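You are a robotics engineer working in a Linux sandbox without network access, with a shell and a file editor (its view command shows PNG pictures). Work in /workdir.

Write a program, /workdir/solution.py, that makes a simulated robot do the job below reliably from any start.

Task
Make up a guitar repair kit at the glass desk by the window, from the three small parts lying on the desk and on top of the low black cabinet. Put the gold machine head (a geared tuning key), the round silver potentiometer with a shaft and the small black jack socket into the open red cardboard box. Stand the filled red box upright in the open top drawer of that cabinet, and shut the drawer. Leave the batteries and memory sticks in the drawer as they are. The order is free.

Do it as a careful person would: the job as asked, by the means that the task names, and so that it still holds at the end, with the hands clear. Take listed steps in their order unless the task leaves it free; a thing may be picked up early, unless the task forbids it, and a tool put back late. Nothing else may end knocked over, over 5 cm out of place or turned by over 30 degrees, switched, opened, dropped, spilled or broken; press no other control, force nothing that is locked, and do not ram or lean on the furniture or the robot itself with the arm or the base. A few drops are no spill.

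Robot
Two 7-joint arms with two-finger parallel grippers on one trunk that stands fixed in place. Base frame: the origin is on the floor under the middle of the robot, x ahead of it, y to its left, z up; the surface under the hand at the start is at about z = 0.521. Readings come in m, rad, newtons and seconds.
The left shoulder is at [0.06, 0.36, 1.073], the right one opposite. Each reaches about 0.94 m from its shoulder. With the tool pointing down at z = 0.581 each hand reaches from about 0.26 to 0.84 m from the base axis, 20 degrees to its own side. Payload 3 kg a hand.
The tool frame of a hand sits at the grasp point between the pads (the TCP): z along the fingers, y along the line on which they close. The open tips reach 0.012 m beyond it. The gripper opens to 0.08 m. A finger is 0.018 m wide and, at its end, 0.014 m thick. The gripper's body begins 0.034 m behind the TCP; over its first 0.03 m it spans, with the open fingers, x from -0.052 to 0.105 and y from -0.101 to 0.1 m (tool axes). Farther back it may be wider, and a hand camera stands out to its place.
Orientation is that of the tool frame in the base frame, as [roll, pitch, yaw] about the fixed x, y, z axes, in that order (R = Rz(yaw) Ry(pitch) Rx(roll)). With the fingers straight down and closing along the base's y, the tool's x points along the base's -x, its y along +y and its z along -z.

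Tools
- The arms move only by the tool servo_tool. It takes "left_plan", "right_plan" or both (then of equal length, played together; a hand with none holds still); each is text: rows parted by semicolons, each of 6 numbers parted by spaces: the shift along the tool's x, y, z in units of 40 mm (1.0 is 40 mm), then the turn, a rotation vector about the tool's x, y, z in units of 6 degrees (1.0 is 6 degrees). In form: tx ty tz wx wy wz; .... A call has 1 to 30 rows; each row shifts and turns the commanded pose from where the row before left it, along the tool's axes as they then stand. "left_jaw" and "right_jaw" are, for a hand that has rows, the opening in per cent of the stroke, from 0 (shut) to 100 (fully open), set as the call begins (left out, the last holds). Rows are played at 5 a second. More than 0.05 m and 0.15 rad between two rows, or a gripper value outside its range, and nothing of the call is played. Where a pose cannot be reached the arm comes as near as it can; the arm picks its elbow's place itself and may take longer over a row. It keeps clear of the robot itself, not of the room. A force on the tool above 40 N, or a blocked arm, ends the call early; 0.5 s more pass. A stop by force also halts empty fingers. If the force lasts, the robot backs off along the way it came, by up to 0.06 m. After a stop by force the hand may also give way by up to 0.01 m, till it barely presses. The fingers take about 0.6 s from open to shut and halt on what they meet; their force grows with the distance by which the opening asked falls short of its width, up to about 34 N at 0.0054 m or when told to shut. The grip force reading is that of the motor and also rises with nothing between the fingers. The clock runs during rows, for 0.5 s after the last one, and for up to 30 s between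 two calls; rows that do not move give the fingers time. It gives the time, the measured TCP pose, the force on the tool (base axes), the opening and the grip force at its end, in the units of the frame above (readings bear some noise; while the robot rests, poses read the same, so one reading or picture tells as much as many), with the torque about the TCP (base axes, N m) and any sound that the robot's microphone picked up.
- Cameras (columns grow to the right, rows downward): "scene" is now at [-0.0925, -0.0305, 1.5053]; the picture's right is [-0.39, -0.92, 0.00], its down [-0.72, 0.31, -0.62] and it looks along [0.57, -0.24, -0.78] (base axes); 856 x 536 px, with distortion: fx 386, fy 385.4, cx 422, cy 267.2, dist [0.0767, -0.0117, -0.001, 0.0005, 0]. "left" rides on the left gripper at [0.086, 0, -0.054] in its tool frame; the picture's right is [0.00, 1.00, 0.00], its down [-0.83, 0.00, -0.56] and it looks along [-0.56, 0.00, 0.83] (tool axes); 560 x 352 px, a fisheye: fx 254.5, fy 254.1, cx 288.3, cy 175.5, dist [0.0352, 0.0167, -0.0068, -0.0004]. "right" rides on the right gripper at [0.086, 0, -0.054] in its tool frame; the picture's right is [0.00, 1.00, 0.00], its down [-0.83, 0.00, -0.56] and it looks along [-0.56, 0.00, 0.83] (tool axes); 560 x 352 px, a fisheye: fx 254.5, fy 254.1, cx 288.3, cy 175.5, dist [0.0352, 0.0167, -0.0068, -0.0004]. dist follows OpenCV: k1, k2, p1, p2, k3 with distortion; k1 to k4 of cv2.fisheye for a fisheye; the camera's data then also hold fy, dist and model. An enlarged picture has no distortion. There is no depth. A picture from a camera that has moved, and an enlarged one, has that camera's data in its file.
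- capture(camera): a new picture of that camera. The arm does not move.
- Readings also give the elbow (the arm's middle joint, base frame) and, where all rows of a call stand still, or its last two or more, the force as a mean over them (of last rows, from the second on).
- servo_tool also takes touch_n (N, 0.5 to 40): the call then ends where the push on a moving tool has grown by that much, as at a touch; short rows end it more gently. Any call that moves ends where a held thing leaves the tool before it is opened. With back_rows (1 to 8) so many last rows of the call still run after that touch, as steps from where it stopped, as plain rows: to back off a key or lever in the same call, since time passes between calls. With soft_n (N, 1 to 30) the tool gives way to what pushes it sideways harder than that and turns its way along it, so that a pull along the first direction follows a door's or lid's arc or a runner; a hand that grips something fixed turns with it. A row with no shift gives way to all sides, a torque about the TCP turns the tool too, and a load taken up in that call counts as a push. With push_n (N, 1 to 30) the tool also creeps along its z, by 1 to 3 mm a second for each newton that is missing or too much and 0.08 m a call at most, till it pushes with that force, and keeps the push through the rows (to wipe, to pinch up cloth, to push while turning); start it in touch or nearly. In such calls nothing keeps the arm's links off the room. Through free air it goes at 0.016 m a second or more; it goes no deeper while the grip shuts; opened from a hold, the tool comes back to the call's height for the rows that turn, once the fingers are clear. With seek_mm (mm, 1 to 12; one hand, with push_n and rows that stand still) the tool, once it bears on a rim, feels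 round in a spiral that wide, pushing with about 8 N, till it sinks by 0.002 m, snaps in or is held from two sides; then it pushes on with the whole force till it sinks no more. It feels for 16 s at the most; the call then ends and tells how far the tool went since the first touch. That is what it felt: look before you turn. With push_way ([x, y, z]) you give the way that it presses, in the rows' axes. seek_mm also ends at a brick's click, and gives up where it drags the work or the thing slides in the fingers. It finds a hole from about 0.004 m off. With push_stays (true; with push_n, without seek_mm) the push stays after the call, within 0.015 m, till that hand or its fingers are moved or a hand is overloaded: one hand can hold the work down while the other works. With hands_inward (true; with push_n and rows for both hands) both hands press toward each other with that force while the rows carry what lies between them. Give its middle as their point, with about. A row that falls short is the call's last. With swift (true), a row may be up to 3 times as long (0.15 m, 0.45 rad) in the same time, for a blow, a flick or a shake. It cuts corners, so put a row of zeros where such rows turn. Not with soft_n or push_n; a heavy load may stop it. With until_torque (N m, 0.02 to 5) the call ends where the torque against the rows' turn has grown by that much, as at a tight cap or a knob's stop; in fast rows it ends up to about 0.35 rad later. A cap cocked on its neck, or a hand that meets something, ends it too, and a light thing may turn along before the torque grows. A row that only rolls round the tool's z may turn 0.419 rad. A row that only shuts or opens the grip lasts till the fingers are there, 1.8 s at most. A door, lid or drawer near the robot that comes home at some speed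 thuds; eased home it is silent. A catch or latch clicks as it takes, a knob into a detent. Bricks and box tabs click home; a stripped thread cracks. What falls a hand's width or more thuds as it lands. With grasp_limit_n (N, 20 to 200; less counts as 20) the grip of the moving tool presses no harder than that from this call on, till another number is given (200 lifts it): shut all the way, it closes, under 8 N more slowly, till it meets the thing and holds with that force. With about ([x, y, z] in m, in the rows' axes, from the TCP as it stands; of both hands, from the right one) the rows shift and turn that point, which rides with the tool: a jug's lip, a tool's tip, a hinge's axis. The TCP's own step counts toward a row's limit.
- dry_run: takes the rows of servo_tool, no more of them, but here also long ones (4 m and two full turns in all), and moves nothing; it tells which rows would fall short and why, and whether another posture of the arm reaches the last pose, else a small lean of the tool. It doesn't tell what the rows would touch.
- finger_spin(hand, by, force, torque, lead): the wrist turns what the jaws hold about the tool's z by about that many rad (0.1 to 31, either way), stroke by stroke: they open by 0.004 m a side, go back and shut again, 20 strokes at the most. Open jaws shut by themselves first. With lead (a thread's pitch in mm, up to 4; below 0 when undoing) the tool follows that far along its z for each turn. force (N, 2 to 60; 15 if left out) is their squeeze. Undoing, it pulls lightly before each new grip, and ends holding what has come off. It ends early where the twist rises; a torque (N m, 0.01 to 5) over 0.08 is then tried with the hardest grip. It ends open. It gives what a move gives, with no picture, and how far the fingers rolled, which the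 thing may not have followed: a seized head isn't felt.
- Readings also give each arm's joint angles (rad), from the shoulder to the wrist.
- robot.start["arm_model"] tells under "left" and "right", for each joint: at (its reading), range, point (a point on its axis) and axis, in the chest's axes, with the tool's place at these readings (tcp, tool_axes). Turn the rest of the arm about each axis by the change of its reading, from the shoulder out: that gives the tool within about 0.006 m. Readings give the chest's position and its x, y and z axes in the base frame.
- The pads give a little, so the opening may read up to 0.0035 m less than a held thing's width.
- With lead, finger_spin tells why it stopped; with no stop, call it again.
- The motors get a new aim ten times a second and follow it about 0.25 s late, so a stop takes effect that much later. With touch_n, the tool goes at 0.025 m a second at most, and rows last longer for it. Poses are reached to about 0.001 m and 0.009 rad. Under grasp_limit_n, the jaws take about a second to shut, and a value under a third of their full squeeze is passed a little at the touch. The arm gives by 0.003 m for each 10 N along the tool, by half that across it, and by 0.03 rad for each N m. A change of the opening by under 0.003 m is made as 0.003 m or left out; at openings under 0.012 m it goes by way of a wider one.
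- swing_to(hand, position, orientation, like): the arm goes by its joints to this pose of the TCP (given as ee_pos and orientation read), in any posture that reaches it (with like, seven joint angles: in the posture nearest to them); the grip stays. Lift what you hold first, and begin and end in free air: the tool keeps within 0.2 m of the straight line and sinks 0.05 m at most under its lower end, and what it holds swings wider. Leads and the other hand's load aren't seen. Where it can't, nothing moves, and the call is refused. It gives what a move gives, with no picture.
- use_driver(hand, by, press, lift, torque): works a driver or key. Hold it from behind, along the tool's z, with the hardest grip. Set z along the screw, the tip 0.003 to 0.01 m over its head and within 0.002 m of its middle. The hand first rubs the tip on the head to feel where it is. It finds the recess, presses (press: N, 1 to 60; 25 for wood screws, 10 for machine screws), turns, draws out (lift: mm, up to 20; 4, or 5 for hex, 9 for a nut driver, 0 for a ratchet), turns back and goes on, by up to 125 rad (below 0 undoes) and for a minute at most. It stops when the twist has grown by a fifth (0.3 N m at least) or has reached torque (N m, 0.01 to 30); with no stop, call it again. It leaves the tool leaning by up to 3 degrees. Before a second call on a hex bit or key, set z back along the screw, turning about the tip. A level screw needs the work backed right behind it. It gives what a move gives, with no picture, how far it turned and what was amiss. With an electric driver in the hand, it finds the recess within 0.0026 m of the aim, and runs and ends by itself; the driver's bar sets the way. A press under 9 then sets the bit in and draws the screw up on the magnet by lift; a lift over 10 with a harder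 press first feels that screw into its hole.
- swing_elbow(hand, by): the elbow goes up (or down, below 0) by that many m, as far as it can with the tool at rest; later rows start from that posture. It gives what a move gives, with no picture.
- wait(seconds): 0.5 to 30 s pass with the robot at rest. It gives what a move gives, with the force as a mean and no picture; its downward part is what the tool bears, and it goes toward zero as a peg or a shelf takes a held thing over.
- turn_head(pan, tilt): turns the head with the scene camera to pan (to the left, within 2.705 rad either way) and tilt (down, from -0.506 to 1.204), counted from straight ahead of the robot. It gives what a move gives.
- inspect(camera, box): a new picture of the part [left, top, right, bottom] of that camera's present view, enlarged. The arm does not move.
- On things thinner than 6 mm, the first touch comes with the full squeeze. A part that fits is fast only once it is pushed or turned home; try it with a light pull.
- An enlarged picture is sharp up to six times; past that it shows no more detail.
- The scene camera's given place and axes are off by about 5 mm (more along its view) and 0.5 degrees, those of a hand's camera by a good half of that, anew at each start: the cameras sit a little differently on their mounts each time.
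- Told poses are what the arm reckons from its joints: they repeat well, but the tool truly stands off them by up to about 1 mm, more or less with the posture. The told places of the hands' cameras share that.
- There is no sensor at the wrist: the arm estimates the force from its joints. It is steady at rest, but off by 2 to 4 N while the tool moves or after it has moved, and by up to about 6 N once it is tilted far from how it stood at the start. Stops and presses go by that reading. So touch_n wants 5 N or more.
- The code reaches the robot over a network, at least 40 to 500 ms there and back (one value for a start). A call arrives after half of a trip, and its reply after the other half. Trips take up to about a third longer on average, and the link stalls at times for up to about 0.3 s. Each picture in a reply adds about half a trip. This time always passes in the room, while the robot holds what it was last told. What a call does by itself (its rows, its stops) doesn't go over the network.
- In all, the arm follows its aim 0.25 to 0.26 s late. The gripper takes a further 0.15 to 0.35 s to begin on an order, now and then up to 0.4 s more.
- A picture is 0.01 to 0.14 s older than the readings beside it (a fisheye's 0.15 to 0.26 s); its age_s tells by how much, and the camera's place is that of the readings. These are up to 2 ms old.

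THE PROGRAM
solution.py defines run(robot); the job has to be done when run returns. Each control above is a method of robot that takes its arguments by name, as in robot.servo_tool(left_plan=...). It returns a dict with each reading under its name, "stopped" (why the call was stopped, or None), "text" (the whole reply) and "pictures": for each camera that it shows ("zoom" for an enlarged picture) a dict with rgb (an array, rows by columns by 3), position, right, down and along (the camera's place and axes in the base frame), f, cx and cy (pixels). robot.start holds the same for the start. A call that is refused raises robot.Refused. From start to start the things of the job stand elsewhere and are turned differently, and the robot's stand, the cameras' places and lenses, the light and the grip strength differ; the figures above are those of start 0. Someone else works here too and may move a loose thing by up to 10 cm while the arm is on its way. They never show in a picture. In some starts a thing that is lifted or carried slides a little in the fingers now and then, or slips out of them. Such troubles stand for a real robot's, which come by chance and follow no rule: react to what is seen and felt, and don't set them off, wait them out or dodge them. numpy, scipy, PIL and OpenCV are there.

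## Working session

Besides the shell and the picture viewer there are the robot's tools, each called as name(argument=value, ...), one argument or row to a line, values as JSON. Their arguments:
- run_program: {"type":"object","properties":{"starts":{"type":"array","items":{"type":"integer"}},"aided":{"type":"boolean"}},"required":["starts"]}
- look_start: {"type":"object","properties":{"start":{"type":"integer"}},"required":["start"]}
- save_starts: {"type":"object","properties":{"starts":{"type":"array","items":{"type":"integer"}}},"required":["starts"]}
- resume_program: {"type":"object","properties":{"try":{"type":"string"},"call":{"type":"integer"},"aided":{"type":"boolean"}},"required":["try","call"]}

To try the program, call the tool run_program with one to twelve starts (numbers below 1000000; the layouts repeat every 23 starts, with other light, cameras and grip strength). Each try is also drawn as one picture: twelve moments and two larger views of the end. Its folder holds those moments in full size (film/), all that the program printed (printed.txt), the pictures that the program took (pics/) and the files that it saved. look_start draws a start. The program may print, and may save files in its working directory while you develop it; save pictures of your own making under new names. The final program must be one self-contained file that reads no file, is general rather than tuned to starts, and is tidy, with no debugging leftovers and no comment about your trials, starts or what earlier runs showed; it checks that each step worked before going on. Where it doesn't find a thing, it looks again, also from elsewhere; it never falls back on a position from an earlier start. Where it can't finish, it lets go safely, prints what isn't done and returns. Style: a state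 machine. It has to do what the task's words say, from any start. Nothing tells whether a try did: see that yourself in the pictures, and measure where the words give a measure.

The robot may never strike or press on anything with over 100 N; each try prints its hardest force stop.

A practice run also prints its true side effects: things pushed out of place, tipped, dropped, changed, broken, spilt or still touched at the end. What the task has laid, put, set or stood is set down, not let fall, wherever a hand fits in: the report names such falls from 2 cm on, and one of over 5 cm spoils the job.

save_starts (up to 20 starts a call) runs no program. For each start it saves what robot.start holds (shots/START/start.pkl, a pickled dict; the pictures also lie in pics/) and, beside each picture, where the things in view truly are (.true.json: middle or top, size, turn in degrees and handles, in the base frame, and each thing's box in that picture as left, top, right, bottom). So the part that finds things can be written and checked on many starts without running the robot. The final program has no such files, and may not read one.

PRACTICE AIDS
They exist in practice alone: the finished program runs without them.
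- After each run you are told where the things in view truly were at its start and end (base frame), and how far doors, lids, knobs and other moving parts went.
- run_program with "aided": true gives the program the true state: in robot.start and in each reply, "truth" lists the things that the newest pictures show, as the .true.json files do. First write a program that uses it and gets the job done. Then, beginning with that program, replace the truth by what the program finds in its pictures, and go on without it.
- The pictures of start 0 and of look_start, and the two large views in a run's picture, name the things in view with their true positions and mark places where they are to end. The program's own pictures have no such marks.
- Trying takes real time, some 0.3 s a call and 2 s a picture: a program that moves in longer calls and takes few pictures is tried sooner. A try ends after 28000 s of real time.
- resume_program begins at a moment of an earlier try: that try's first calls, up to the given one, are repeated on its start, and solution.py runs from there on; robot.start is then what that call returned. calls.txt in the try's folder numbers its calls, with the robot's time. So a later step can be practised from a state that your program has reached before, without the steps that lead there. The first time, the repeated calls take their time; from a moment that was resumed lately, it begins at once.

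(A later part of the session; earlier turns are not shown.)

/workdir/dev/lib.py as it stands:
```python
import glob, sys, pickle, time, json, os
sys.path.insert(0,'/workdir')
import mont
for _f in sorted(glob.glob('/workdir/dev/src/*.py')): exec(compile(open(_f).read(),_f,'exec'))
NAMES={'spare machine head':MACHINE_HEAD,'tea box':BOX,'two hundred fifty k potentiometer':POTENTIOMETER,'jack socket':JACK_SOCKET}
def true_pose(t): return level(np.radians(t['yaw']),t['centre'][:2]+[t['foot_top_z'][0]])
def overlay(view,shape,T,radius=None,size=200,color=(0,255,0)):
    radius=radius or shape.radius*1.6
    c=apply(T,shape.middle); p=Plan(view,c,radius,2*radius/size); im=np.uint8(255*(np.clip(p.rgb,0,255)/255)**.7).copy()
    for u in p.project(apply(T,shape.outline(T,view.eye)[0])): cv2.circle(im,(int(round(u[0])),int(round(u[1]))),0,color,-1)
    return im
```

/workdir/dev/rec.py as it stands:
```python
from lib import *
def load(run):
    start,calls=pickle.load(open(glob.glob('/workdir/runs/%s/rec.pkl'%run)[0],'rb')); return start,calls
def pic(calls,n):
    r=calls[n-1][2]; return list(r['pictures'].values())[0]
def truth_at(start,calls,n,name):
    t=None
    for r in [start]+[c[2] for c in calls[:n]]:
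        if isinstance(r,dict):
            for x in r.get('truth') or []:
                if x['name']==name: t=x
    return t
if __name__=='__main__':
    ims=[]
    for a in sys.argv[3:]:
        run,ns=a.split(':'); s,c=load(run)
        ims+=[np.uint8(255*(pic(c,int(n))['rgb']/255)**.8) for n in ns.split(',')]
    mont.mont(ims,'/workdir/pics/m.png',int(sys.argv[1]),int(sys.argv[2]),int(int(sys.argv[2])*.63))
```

run_program(
  starts=[33,34,35,36,37,38,40,44,45,39],
  aided=true,
)

```text
start 33: the program ran to its end; ended at 246 s after 125 calls; force stops 0; side effects: none; picture: runs/015_start33/film.png
truly, at the start (base frame, m): spare machine head middle [0.847, -0.519, 0.708], turned -43.0 degrees; tea box middle [0.737, 0.014, 0.789], turned 50.0 degrees; two hundred fifty k potentiometer middle [0.667, 0.181, 0.765], turned -70.0 degrees; jack socket middle [0.812, 0.277, 0.758], turned 74.0 degrees; vcab top [0.579, -0.388, 0.521], turned -90.0 degrees; vase cabinet top drawer middle [0.52, -0.388, 0.563], slid to 0.3 (shut 0.0, open 0.328); desk lamp arm middle [0.913, 0.139, 1.136], turned to -0.0 degrees (shut -25.0, open 20.0); desk lamp switch middle [0.871, 0.014, 0.791], turned to 7.0 degrees (shut -7.0, open 7.0); desk lamp middle [0.913, 0.014, 0.933], turned 0.0 degrees
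truly, at the end (base frame, m): spare machine head middle [0.813, -0.382, 0.541], turned -163.0 degrees; tea box middle [0.81, -0.392, 0.56], turned 1.0 degrees; vase cabinet top drawer middle [0.82, -0.388, 0.563], slid to -0.0 (shut 0.0, open 0.328); printer power button middle [0.697, -0.78, 1.055], slid to -0.0 (shut 0.0, open 0.002)
truly, parts that move: vase cabinet top drawer slides from 0 (shut) to 328 (open) mm: 300 at the start, -0 to 300 on the way, -0 at the end; desk lamp arm turns from -25 (shut) to 20 (open) degrees: -0 at the start, -0 to -0 on the way, -0 at the end; desk lamp switch turns from -7 (shut) to 7 (open) degrees: 7 at the start, 7 to 7 on the way, 7 at the end; printer power button slides from 0 (shut) to 2 (open) mm: -0 at the start, -0 to -0 on the way, -0 at the end; inner tower top drawer slides from 0 (shut) to 296 (open) mm: 0 at the start, 0 to 0 on the way, 0 at the end; outer tower top drawer slides from 0 (shut) to 296 (open) mm: 0 at the start, 0 to 0 on the way, 0 at the end; printer paper cassette slides from 0 (shut) to 268 (open) mm: 0 at the start, 0 to 0 on the way, 0 at the end; laminator heat knob turns from 0 (shut) to 270 (open) degrees: 0 at the start, 0 to 0 on the way, 0 at the end
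The kit is in the drawer and the drawer is shut.

start 34: the program ran to its end; ended at 329 s after 157 calls; force stops 0; side effects: none; picture: runs/015_start34/film.png
truly, at the start (base frame, m): spare machine head middle [0.923, -0.496, 0.708], turned 20.0 degrees; tea box middle [0.82, 0.151, 0.789], turned 44.0 degrees; two hundred fifty k potentiometer middle [0.709, 0.346, 0.765], turned -24.0 degrees; jack socket middle [0.891, 0.271, 0.758], turned 87.0 degrees; vcab top [0.679, -0.388, 0.521], turned -90.0 degrees; vase cabinet top drawer middle [0.62, -0.388, 0.563], slid to 0.3 (shut 0.0, open 0.328); desk lamp arm middle [1.013, 0.139, 1.136], turned to -0.0 degrees (shut -25.0, open 20.0)
truly, at the end (base frame, m): spare machine head middle [0.911, -0.401, 0.546], turned -36.0 degrees; tea box middle [0.91, -0.39, 0.56], turned 0.0 degrees; vase cabinet top drawer middle [0.92, -0.388, 0.563], slid to -0.0 (shut 0.0, open 0.328)
truly, parts that move: vase cabinet top drawer slides from 0 (shut) to 328 (open) mm: 300 at the start, -0 to 300 on the way, -0 at the end; desk lamp arm turns from -25 (shut) to 20 (open) degrees: -0 at the start, -0 to -0 on the way, -0 at the end; printer power button slides from 0 (shut) to 2 (open) mm: -0 at the start, -0 to -0 on the way, -0 at the end; desk lamp switch turns from -7 (shut) to 7 (open) degrees: 7 at the start, 7 to 7 on the way, 7 at the end; outer tower top drawer slides from 0 (shut) to 296 (open) mm: 0 at the start, 0 to 0 on the way, 0 at the end; inner tower top drawer slides from 0 (shut) to 296 (open) mm: 0 at the start, 0 to 0 on the way, 0 at the end; laminator heat knob turns from 0 (shut) to 270 (open) degrees: 0 at the start, 0 to 0 on the way, 0 at the end; vase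 cabinet middle drawer slides from 0 (shut) to 328 (open) mm: 0 at the start, 0 to 0 on the way, 0 at the end
The kit is in the drawer and the drawer is shut.

start 35: the program ran to its end; ended at 294 s after 160 calls; force stops 0; side effects: none; picture: runs/015_start35/film.png
truly, at the start (base frame, m): spare machine head middle [0.907, -0.409, 0.708], turned -24.0 degrees; tea box middle [0.601, -0.062, 0.789], turned -161.0 degrees; two hundred fifty k potentiometer middle [0.633, 0.228, 0.765], turned 172.0 degrees; jack socket middle [0.889, 0.293, 0.758], turned -155.0 degrees; vcab top [0.579, -0.438, 0.521], turned -90.0 degrees; vase cabinet top drawer middle [0.52, -0.438, 0.563], slid to 0.3 (shut 0.0, open 0.328); desk lamp arm middle [0.913, 0.089, 1.136], turned to -0.0 degrees (shut -25.0, open 20.0); desk lamp switch middle [0.871, -0.036, 0.791], turned to 7.0 degrees (shut -7.0, open 7.0); desk lamp middle [0.913, -0.036, 0.933], turned 0.0 degrees
truly, at the end (base frame, m): spare machine head middle [0.808, -0.445, 0.55], turned -147.0 degrees; tea box middle [0.81, -0.435, 0.56], turned 180.0 degrees; vase cabinet top drawer middle [0.82, -0.438, 0.563], slid to -0.0 (shut 0.0, open 0.328); printer power button middle [0.697, -0.83, 1.055], slid to -0.0 (shut 0.0, open 0.002)
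truly, parts that move: vase cabinet top drawer slides from 0 (shut) to 328 (open) mm: 300 at the start, -0 to 300 on the way, -0 at the end; desk lamp arm turns from -25 (shut) to 20 (open) degrees: -0 at the start, -0 to -0 on the way, -0 at the end; desk lamp switch turns from -7 (shut) to 7 (open) degrees: 7 at the start, 7 to 7 on the way, 7 at the end; printer power button slides from 0 (shut) to 2 (open) mm: -0 at the start, -0 to -0 on the way, -0 at the end; monitor power button slides from 0 (shut) to 2 (open) mm: -0 at the start, -0 to -0 on the way, -0 at the end; inner tower top drawer slides from 0 (shut) to 296 (open) mm: 0 at the start, 0 to 0 on the way, 0 at the end; outer tower top drawer slides from 0 (shut) to 296 (open) mm: 0 at the start, 0 to 0 on the way, 0 at the end; printer paper cassette slides from 0 (shut) to 268 (open) mm: 0 at the start, 0 to 0 on the way, 0 at the end
The kit is in the drawer and the drawer is shut.

start 36: the program ran to its end; ended at 238 s after 121 calls; force stops 0; side effects: none; picture: runs/015_start36/film.png
truly, at the start (base frame, m): spare machine head middle [0.683, -0.416, 0.708], turned -70.0 degrees; tea box middle [0.722, -0.006, 0.789], turned -96.0 degrees; two hundred fifty k potentiometer middle [0.784, 0.227, 0.765], turned 95.0 degrees; jack socket middle [0.593, 0.271, 0.758], turned -112.0 degrees; vcab top [0.579, -0.388, 0.521], turned -90.0 degrees; vase cabinet top drawer middle [0.52, -0.388, 0.563], slid to 0.3 (shut 0.0, open 0.328); printer power button middle [0.697, -0.78, 1.055], slid to -0.0 (shut 0.0, open 0.002)
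truly, at the end (base frame, m): spare machine head middle [0.795, -0.386, 0.561], turned -104.0 degrees; tea box middle [0.81, -0.385, 0.56], turned 180.0 degrees; vase cabinet top drawer middle [0.82, -0.388, 0.563], slid to 0.0 (shut 0.0, open 0.328); printer power button middle [0.697, -0.78, 1.055], slid to -0.0 (shut 0.0, open 0.002)
truly, parts that move: vase cabinet top drawer slides from 0 (shut) to 328 (open) mm: 300 at the start, -0 to 300 on the way, 0 at the end; printer power button slides from 0 (shut) to 2 (open) mm: -0 at the start, -0 to -0 on the way, -0 at the end; desk lamp switch turns from -7 (shut) to 7 (open) degrees: 7 at the start, 7 to 7 on the way, 7 at the end; inner tower top drawer slides from 0 (shut) to 296 (open) mm: 0 at the start, 0 to 0 on the way, 0 at the end; desk lamp arm turns from -25 (shut) to 20 (open) degrees: -0 at the start, -0 to -0 on the way, -0 at the end; outer tower top drawer slides from 0 (shut) to 296 (open) mm: 0 at the start, 0 to 0 on the way, 0 at the end; vase cabinet lock turns from 0 (shut) to 90 (open) degrees: -0 at the start, -0 to -0 on the way, 0 at the end; vase cabinet middle drawer slides from 0 (shut) to 328 (open) mm: 0 at the start, 0 to 0 on the way, 0 at the end
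The kit is in the drawer and the drawer is shut.

start 37: the program ran to its end; ended at 292 s after 166 calls; force stops 0; side effects: none; picture: runs/015_start37/film.png
truly, at the start (base frame, m): spare machine head middle [0.779, -0.351, 0.708], turned 167.0 degrees; tea box middle [0.796, -0.034, 0.789], turned 164.0 degrees; two hundred fifty k potentiometer middle [0.616, 0.314, 0.765], turned 78.0 degrees; jack socket middle [0.934, 0.263, 0.758], turned 23.0 degrees; vcab top [0.629, -0.438, 0.521], turned -90.0 degrees; vase cabinet top drawer middle [0.57, -0.438, 0.563], slid to 0.3 (shut 0.0, open 0.328)
truly, at the end (base frame, m): spare machine head middle [0.867, -0.453, 0.542], turned 110.0 degrees; tea box middle [0.869, -0.441, 0.56], turned -1.0 degrees; vase cabinet top drawer middle [0.87, -0.438, 0.563], slid to -0.0 (shut 0.0, open 0.328); computer mouse middle [0.355, 0.725, 0.675], turned 20.0 degrees
truly, parts that move: vase cabinet top drawer slides from 0 (shut) to 328 (open) mm: 300 at the start, -0 to 300 on the way, -0 at the end; printer power button slides from 0 (shut) to 2 (open) mm: -0 at the start, -0 to -0 on the way, -0 at the end; desk lamp switch turns from -7 (shut) to 7 (open) degrees: 7 at the start, 7 to 7 on the way, 7 at the end; desk lamp arm turns from -25 (shut) to 20 (open) degrees: -0 at the start, -0 to -0 on the way, -0 at the end; outer tower top drawer slides from 0 (shut) to 296 (open) mm: 0 at the start, 0 to 0 on the way, 0 at the end; inner tower top drawer slides from 0 (shut) to 296 (open) mm: 0 at the start, 0 to 0 on the way, 0 at the end; vase cabinet middle drawer slides from 0 (shut) to 328 (open) mm: 0 at the start, 0 to 0 on the way, 0 at the end; vase cabinet lock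 turns from 0 (shut) to 90 (open) degrees: 0 at the start, 0 to 0 on the way, 0 at the end
The kit is in the drawer and the drawer is shut.

start 38: the program ran to its end; ended at 658 s after 324 calls; force stops 0; side effects: none; picture: runs/015_start38/film.png
truly, at the start (base frame, m): spare machine head middle [0.893, -0.529, 0.708], turned -37.0 degrees; tea box middle [0.807, 0.068, 0.789], turned -146.0 degrees; two hundred fifty k potentiometer middle [0.655, 0.18, 0.765], turned 174.0 degrees; jack socket middle [0.778, 0.232, 0.758], turned -56.0 degrees; vcab top [0.579, -0.488, 0.521], turned -90.0 degrees; vase cabinet top drawer middle [0.52, -0.488, 0.563], slid to 0.3 (shut 0.0, open 0.328); printer power button middle [0.697, -0.88, 1.055], slid to -0.0 (shut 0.0, open 0.002)
truly, at the end (base frame, m): tea box middle [0.809, -0.49, 0.56], turned -180.0 degrees; jack socket middle [0.675, 0.071, 0.758], turned -80.0 degrees; vase cabinet top drawer middle [0.82, -0.488, 0.563], slid to -0.0 (shut 0.0, open 0.328)
truly, parts that move: vase cabinet top drawer slides from 0 (shut) to 328 (open) mm: 300 at the start, -0 to 300 on the way, -0 at the end; printer power button slides from 0 (shut) to 2 (open) mm: -0 at the start, -0 to -0 on the way, -0 at the end; desk lamp arm turns from -25 (shut) to 20 (open) degrees: -0 at the start, -0 to -0 on the way, -0 at the end; desk lamp switch turns from -7 (shut) to 7 (open) degrees: 7 at the start, 7 to 7 on the way, 7 at the end; outer tower top drawer slides from 0 (shut) to 296 (open) mm: 0 at the start, 0 to 0 on the way, 0 at the end; inner tower top drawer slides from 0 (shut) to 296 (open) mm: 0 at the start, 0 to 0 on the way, 0 at the end; vase cabinet middle drawer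 slides from 0 (shut) to 328 (open) mm: 0 at the start, 0 to 0 on the way, 0 at the end; vase cabinet lock turns from 0 (shut) to 90 (open) degrees: 0 at the start, 0 to 0 on the way, 0 at the end
put_part: the jack socket slipped from the fingers
pick_part: the fingers missed the jack socket
pick_part: the fingers missed the jack socket
pick_part: the jack socket is not where it was
pick_part: the left hand has no grip on the jack socket
pick_part: the left hand has no grip on the jack socket
pick_part: the left hand has no grip on the jack socket
Not done: the jack socket is not known to be in the box.

start 40: the program ran to its end; ended at 285 s after 131 calls; force stops 0; side effects: none; picture: runs/015_start40/film.png
truly, at the start (base frame, m): spare machine head middle [0.877, -0.271, 0.708], turned 171.0 degrees; tea box middle [0.605, 0.014, 0.789], turned 18.0 degrees; two hundred fifty k potentiometer middle [0.842, 0.194, 0.765], turned 92.0 degrees; jack socket middle [0.866, 0.27, 0.758], turned -26.0 degrees; vcab top [0.579, -0.388, 0.521], turned -90.0 degrees; vase cabinet top drawer middle [0.52, -0.388, 0.563], slid to 0.3 (shut 0.0, open 0.328); desk lamp arm middle [0.913, 0.139, 1.136], turned to -0.0 degrees (shut -25.0, open 20.0); printer power button middle [0.697, -0.78, 1.055], slid to -0.0 (shut 0.0, open 0.002)
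truly, at the end (base frame, m): spare machine head middle [0.848, -0.389, 0.542], turned 86.0 degrees; tea box middle [0.829, -0.375, 0.56], turned 0.0 degrees; vase cabinet top drawer middle [0.82, -0.388, 0.563], slid to -0.0 (shut 0.0, open 0.328); printer power button middle [0.697, -0.78, 1.055], slid to -0.0 (shut 0.0, open 0.002)
truly, parts that move: vase cabinet top drawer slides from 0 (shut) to 328 (open) mm: 300 at the start, -0 to 300 on the way, -0 at the end; desk lamp arm turns from -25 (shut) to 20 (open) degrees: -0 at the start, -0 to -0 on the way, -0 at the end; printer power button slides from 0 (shut) to 2 (open) mm: -0 at the start, -0 to -0 on the way, -0 at the end; desk lamp switch turns from -7 (shut) to 7 (open) degrees: 7 at the start, 7 to 7 on the way, 7 at the end; inner tower top drawer slides from 0 (shut) to 296 (open) mm: 0 at the start, 0 to 0 on the way, 0 at the end; outer tower top drawer slides from 0 (shut) to 296 (open) mm: 0 at the start, 0 to 0 on the way, 0 at the end; vase cabinet lock turns from 0 (shut) to 90 (open) degrees: -0 at the start, -0 to -0 on the way, 0 at the end; vase cabinet middle drawer slides from 0 (shut) to 328 (open) mm: 0 at the start, 0 to 0 on the way, 0 at the end
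The kit is in the drawer and the drawer is shut.

start 44: the program ran to its end; ended at 297 s after 146 calls; force stops 0; side effects: none; picture: runs/015_start44/film.png
truly, at the start (base frame, m): spare machine head middle [0.82, -0.509, 0.708], turned -60.0 degrees; tea box middle [0.716, -0.237, 0.789], turned -177.0 degrees; two hundred fifty k potentiometer middle [0.745, 0.062, 0.765], turned 122.0 degrees; jack socket middle [0.845, 0.047, 0.758], turned -141.0 degrees; vcab top [0.629, -0.538, 0.521], turned -90.0 degrees; vase cabinet top drawer middle [0.57, -0.538, 0.563], slid to 0.3 (shut 0.0, open 0.328)
truly, at the end (base frame, m): spare machine head middle [0.868, -0.509, 0.55], turned 70.0 degrees; tea box middle [0.865, -0.524, 0.56], turned 0.0 degrees; vase cabinet top drawer middle [0.87, -0.538, 0.563], slid to -0.0 (shut 0.0, open 0.328); computer mouse middle [0.355, 0.625, 0.675], turned 20.0 degrees
truly, parts that move: vase cabinet top drawer slides from 0 (shut) to 328 (open) mm: 300 at the start, -0 to 300 on the way, -0 at the end; printer power button slides from 0 (shut) to 2 (open) mm: -0 at the start, -0 to -0 on the way, -0 at the end; desk lamp switch turns from -7 (shut) to 7 (open) degrees: 7 at the start, 7 to 7 on the way, 7 at the end; outer tower top drawer slides from 0 (shut) to 296 (open) mm: 0 at the start, 0 to 0 on the way, 0 at the end; desk lamp arm turns from -25 (shut) to 20 (open) degrees: -0 at the start, -0 to -0 on the way, -0 at the end; monitor power button slides from 0 (shut) to 2 (open) mm: -0 at the start, -0 to -0 on the way, -0 at the end; inner tower top drawer slides from 0 (shut) to 296 (open) mm: 0 at the start, 0 to 0 on the way, 0 at the end; vase cabinet middle drawer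 slides from 0 (shut) to 328 (open) mm: 0 at the start, 0 to 0 on the way, 0 at the end
The kit is in the drawer and the drawer is shut.

start 45: the program ran to its end; ended at 434 s after 177 calls; force stops 0; side effects: none; picture: runs/015_start45/film.png
truly, at the start (base frame, m): spare machine head middle [0.702, 0.766, 0.708], turned 65.0 degrees; tea box middle [0.363, 0.852, 0.789], turned -121.0 degrees; vcab top [0.472, 0.559, 0.521], turned -45.0 degrees; vase cabinet top drawer middle [0.43, 0.518, 0.563], slid to 0.3 (shut 0.0, open 0.328)
truly, at the end (base frame, m): spare machine head middle [0.656, 0.714, 0.533], turned -166.0 degrees; vase cabinet top drawer middle [0.642, 0.73, 0.563], slid to -0.0 (shut 0.0, open 0.328)
truly, parts that move: vase cabinet top drawer slides from 0 (shut) to 328 (open) mm: 300 at the start, -0 to 300 on the way, -0 at the end; desk lamp switch turns from -7 (shut) to 7 (open) degrees: 7 at the start, 7 to 7 on the way, 7 at the end; desk lamp arm turns from -25 (shut) to 20 (open) degrees: -0 at the start, -0 to -0 on the way, -0 at the end; vase cabinet lock turns from 0 (shut) to 90 (open) degrees: -0 at the start, -0 to -0 on the way, 0 at the end; outer tower top drawer slides from 0 (shut) to 296 (open) mm: 0 at the start, 0 to 0 on the way, 0 at the end; inner tower top drawer slides from 0 (shut) to 296 (open) mm: 0 at the start, 0 to 0 on the way, 0 at the end; vase cabinet middle drawer slides from 0 (shut) to 328 (open) mm: 0 at the start, 0 to 0 on the way, 0 at the end
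put_part: the potentiometer slipped from the fingers
put_part: the potentiometer slipped from the fingers
The kit is in the drawer and the drawer is shut.

start 39: the program ran to its end; ended at 413 s after 190 calls; force stops 0; side effects: none; picture: runs/015_start39/film.png
truly, at the start (base frame, m): spare machine head middle [0.937, 0.227, 0.708], turned -165.0 degrees; tea box middle [0.534, 0.319, 0.789], turned 174.0 degrees; two hundred fifty k potentiometer middle [0.326, 0.585, 0.765], turned -101.0 degrees; jack socket middle [0.447, 0.668, 0.758], turned 65.0 degrees; vcab top [0.719, 0.1, 0.521], turned -45.0 degrees; vase cabinet top drawer middle [0.678, 0.058, 0.563], slid to 0.3 (shut 0.0, open 0.328); desk lamp arm middle [0.583, 0.708, 1.136], turned to -0.0 degrees (shut -25.0, open 20.0)
truly, at the end (base frame, m): spare machine head middle [0.875, 0.253, 0.55], turned -53.0 degrees; vase cabinet top drawer middle [0.89, 0.27, 0.563], slid to -0.0 (shut 0.0, open 0.328); desk lamp arm middle [0.583, 0.708, 1.136], turned to -0.0 degrees (shut -25.0, open 20.0)
truly, parts that move: vase cabinet top drawer slides from 0 (shut) to 328 (open) mm: 300 at the start, -0 to 300 on the way, -0 at the end; desk lamp arm turns from -25 (shut) to 20 (open) degrees: -0 at the start, -0 to -0 on the way, -0 at the end; desk lamp switch turns from -7 (shut) to 7 (open) degrees: 7 at the start, 7 to 7 on the way, 7 at the end; outer tower top drawer slides from 0 (shut) to 296 (open) mm: 0 at the start, 0 to 0 on the way, 0 at the end; vase cabinet middle drawer slides from 0 (shut) to 328 (open) mm: 0 at the start, 0 to 0 on the way, 0 at the end; vase cabinet lock turns from 0 (shut) to 90 (open) degrees: -0 at the start, -0 to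 -0 on the way, 0 at the end
put_part: the machine head slipped from the fingers
stow_box: the red box has slid in the fingers
The kit is in the drawer and the drawer is shut.
```

```bash
cd /workdir/runs; grep -A70 "slipped" 015_start38/dev.txt | cut -c1-165 | head -75; grep -B6 -A12 "slipped" 015_start45/dev.txt | cut -c1-165 | grep -v match
```

```text
   SETBACK the jack socket slipped from the fingers
#53 t=145 recover  
#53 t=145 search  
    #57 match jack so 0.25 span 0.028 [0.683 0.074 0.766] up 0.00 err [8. 3. 8.] 1
    #57 match jack so 0.10 span 0.028 [0.726 0.132 0.766] up 0.00 err [51. 61.  8.] -61
#57 t=160 pick_part left jack socket
    #62 match jack so 0.19 span 0.03 [0.698 0.075 0.766] up 0.00 err [23.  4.  8.] 89
    #66 take left jack so [0.698 0.075 0.783] sweep 0 tilt 0.00 bite 7.0 width 14.7 got 56.1 short -0.103
   SETBACK the fingers missed the jack socket
#66 t=195 recover  
#68 t=198 search  
    #72 match jack so 0.21 span 0.028 [0.675 0.07  0.759] up 0.00 err [-0. -1.  1.] 2
    #72 match jack so 0.11 span 0.028 [0.761 0.136 0.766] up 0.00 err [86. 65.  8.] 18
    #78 match jack so 0.15 span 0.028 [0.667 0.172 0.759] up 0.00 err [ -8. 101.   1.] 0
    #78 match jack so 0.12 span 0.028 [0.574 0.141 0.766] up 0.00 err [-101.   70.    8.] -85
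    #78 match jack so 0.15 span 0.028 [0.561 0.085 0.759] up 0.00 err [-114.   14.    1.] -5
    #78 match jack so 0.11 span 0.028 [0.619 0.25  0.759] up 0.00 err [-56. 179.   1.] 8
    #78 match jack so 0.10 span 0.028 [0.612 0.247 0.766] up 0.00 err [-63. 176.   8.] -81
    #79 match jack so 0.11 span 0.028 [ 0.62  -0.077  0.759] up 0.00 err [ -55. -148.    1.] -15
    #79 match jack so 0.17 span 0.028 [ 0.782 -0.094  0.759] up 0.00 err [ 107. -165.    1.] -12
    #79 match jack so 0.14 span 0.028 [0.56  0.084 0.759] up 0.00 err [-115.   13.    1.] -5
    #81 match jack so 0.24 span 0.028 [ 0.783 -0.095  0.759] up 0.00 err [ 108. -166.    1.] -13
#81 t=254 pick_part left potentiometer
    #88 match potenti 0.14 span 0.03 [0.656 0.182 0.765] up 1.00 err [ 1.  2. -0.] -2
    #89 match potenti 0.24 span 0.028 [0.655 0.181 0.765] up 1.00 err [ 0.  1. -0.] -2
    #89 match potenti 0.11 span 0.028 [0.678 0.073 0.765] up 1.00 err [  23. -107.   -0.] -77
    #89 match potenti 0.12 span 0.028 [0.791 0.089 0.765] up 1.00 err [136. -91.  -0.] -82
    #89 match potenti 0.15 span 0.028 [0.809 0.239 0.765] up 1.00 err [154.  59.  -0.] -83
    #92 take left potenti [0.655 0.179 0.782] sweep 0 tilt 0.00 bite 5.6 width 5.3 got 4.8 short -0.178
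#92 t=286 put_part  
      truth two hund [0.655, 0.182, 0.779] 172.0 0 
      truth two hund [0.594, 0.031, 0.871] 166.0 0 
    #96 match red box 0.23 span 0.04 [0.594 0.008 0.789] up 1.00 err [ 2. -4.  0.] 1
      truth two hund [0.596, 0.03, 0.782] 166.0 0 
      truth two hund [0.596, 0.03, 0.768] 166.0 0 
    #102 match red box 0.22 span 0.04 [0.594 0.008 0.789] up 1.00 err [ 2. -4.  0.] 2
#102 t=313 pick_part right jack socket
    #114 match jack so 0.25 span 0.03 [ 0.793 -0.093  0.766] up 0.00 err [ 118. -164.    8.] 73
    #118 take right jack so [ 0.793 -0.093  0.775] sweep 0 tilt 0.00 bite 7.0 width 14.7 got 55.8 short -0.021
   SETBACK the fingers missed the jack socket
#118 t=351 recover  
#120 t=354 search  
    #130 match jack so 0.11 span 0.028 [ 0.619 -0.077  0.759] up 0.00 err [ -56. -148.    1.] -14
    #130 match jack so 0.20 span 0.028 [ 0.777 -0.094  0.766] up 0.00 err [ 102. -165.    8.] 73
    #130 match jack so 0.14 span 0.028 [0.56  0.084 0.759] up 0.00 err [-115.   13.    1.] -5
    #131 match jack so 0.26 span 0.028 [ 0.778 -0.094  0.766] up 0.00 err [ 103. -165.    8.] 73
#131 t=389 pick_part right machine head
    #139 match machine 0.25 span 0.03 [ 0.901 -0.528  0.708] up 1.00 err [ 8.  1. -0.] -1
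    #144 match machine 0.33 span 0.03 [ 0.901 -0.533  0.708] up 1.00 err [ 8. -4. -0.] -2
    #147 take right machine [ 0.905 -0.522  0.724] sweep 0 tilt 0.65 bite 7.0 width 5.1 got 4.8 short -0.010
#147 t=423 draw_nearer  
      truth spare ma [0.824, -0.516, 0.712] -38.0 0 
      truth spare ma [0.824, -0.516, 0.708] -38.0 0 
   #149 servo_tool stopped in row 4 (right hand): the force on the tool changed by as much as was asked; the  [] [0.8359, -0.5084, 0.7244] 0.0048
#151 t=436 pick_part right machine head
    #155 match machine 0.34 span 0.03 [ 0.828 -0.519  0.708] up 1.00 err [ 4. -3. -0.] 4
    #158 take right machine [ 0.832 -0.508  0.724] sweep 0 tilt 0.25 bite 7.0 width 5.2 got 4.8 short -0.044
#158 t=453 put_part  
      truth spare ma [0.822, -0.518, 0.722] -38.0 0 
      truth spare ma [0.742, -0.235, 0.79] -27.0 8 
      truth spare ma [0.591, -0.023, 0.879] -13.0 14 
    #163 match red box 0.35 span 0.04 [0.597 0.01  0.789] up 1.00 err [ 5. -2.  0.] 0
      truth spare ma [0.593, -0.021, 0.782] -16.0 14 
      truth spare ma [0.589, -0.021, 0.771] -14.0 0 
    #169 match red box 0.35 span 0.04 [0.598 0.011 0.789] up 1.00 err [ 6. -1.  0.] 0
#169 t=490 pick_part right jack socket
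    #174 match jack so 0.18 span 0.03 [ 0.8   -0.119  0.766] up 0.00 err [ 125. -190.    8.] -83
    #175 match jack so 0.11 span 0.028 [0.661 0.097 0.759] up 0.00 err [-14.  26.   1.] -81
    #175 match jack so 0.14 span 0.028 [ 0.811 -0.136  0.759] up 0.00 err [ 136. -207.    1.] -4
    #175 match jack so 0.09 span 0.028 [0.756 0.043 0.759] up 0.00 err [ 81. -28.   1.] 73
    #175 match jack so 0.16 span 0.028 [ 0.804 -0.137  0.766] up 0.00 err [ 129. -208.    8.] 86
    #74 take left potenti [-0.008  1.128  0.782] sweep 0 tilt 0.00 bite 5.6 width 5.3 got 5.0 short -0.031
#74 t=222 put_part  
      truth two hund [-0.008, 1.129, 0.779] -167.0 0 
      truth two hund [0.06, 1.095, 0.765] -139.0 0 
   #76 servo_tool stopped in row 6 (left hand): the held thing left the tool; the commanded pose is now the  [] [0.0816, 1.0897, 0.7968] 0.0
   SETBACK the potentiometer slipped from the fingers
#76 t=226 recover  
#76 t=226 search  
#80 t=251 pick_part left potentiometer
    #87 take left potenti [0.062 1.09  0.782] sweep 0 tilt 0.00 bite 5.6 width 5.3 got 5.0 short -0.071
#87 t=282 put_part  
      truth two hund [0.062, 1.092, 0.778] -139.0 1 
      truth two hund [0.223, 1.01, 0.765] -81.0 0 
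   #89 servo_tool stopped in row 14 (left hand): the held thing left the tool; the commanded pose is now the [] [0.2598, 0.9779, 0.7978] 0.0
   SETBACK the potentiometer slipped from the fingers
#89 t=288 recover  
#89 t=288 search  
#93 t=310 pick_part left potentiometer
    #100 take left potenti [0.228 1.01  0.782] sweep 0 tilt 0.00 bite 5.6 width 5.3 got 5.0 short -0.129
#100 t=342 put_part  
      truth two hund [0.227, 1.01, 0.779] -81.0 0 
      truth two hund [0.351, 0.827, 0.868] -3.0 1 
```

```bash
cd /workdir/dev; grep "truth jack" ../runs/015_start38/dev.txt; python rec.py 3 400 015_start38:57,62,72,81,114,131
```

```text
      truth jack soc [0.777, 0.233, 0.772] -53.0 0 
      truth jack soc [0.675, 0.071, 0.758] -80.0 0 
```

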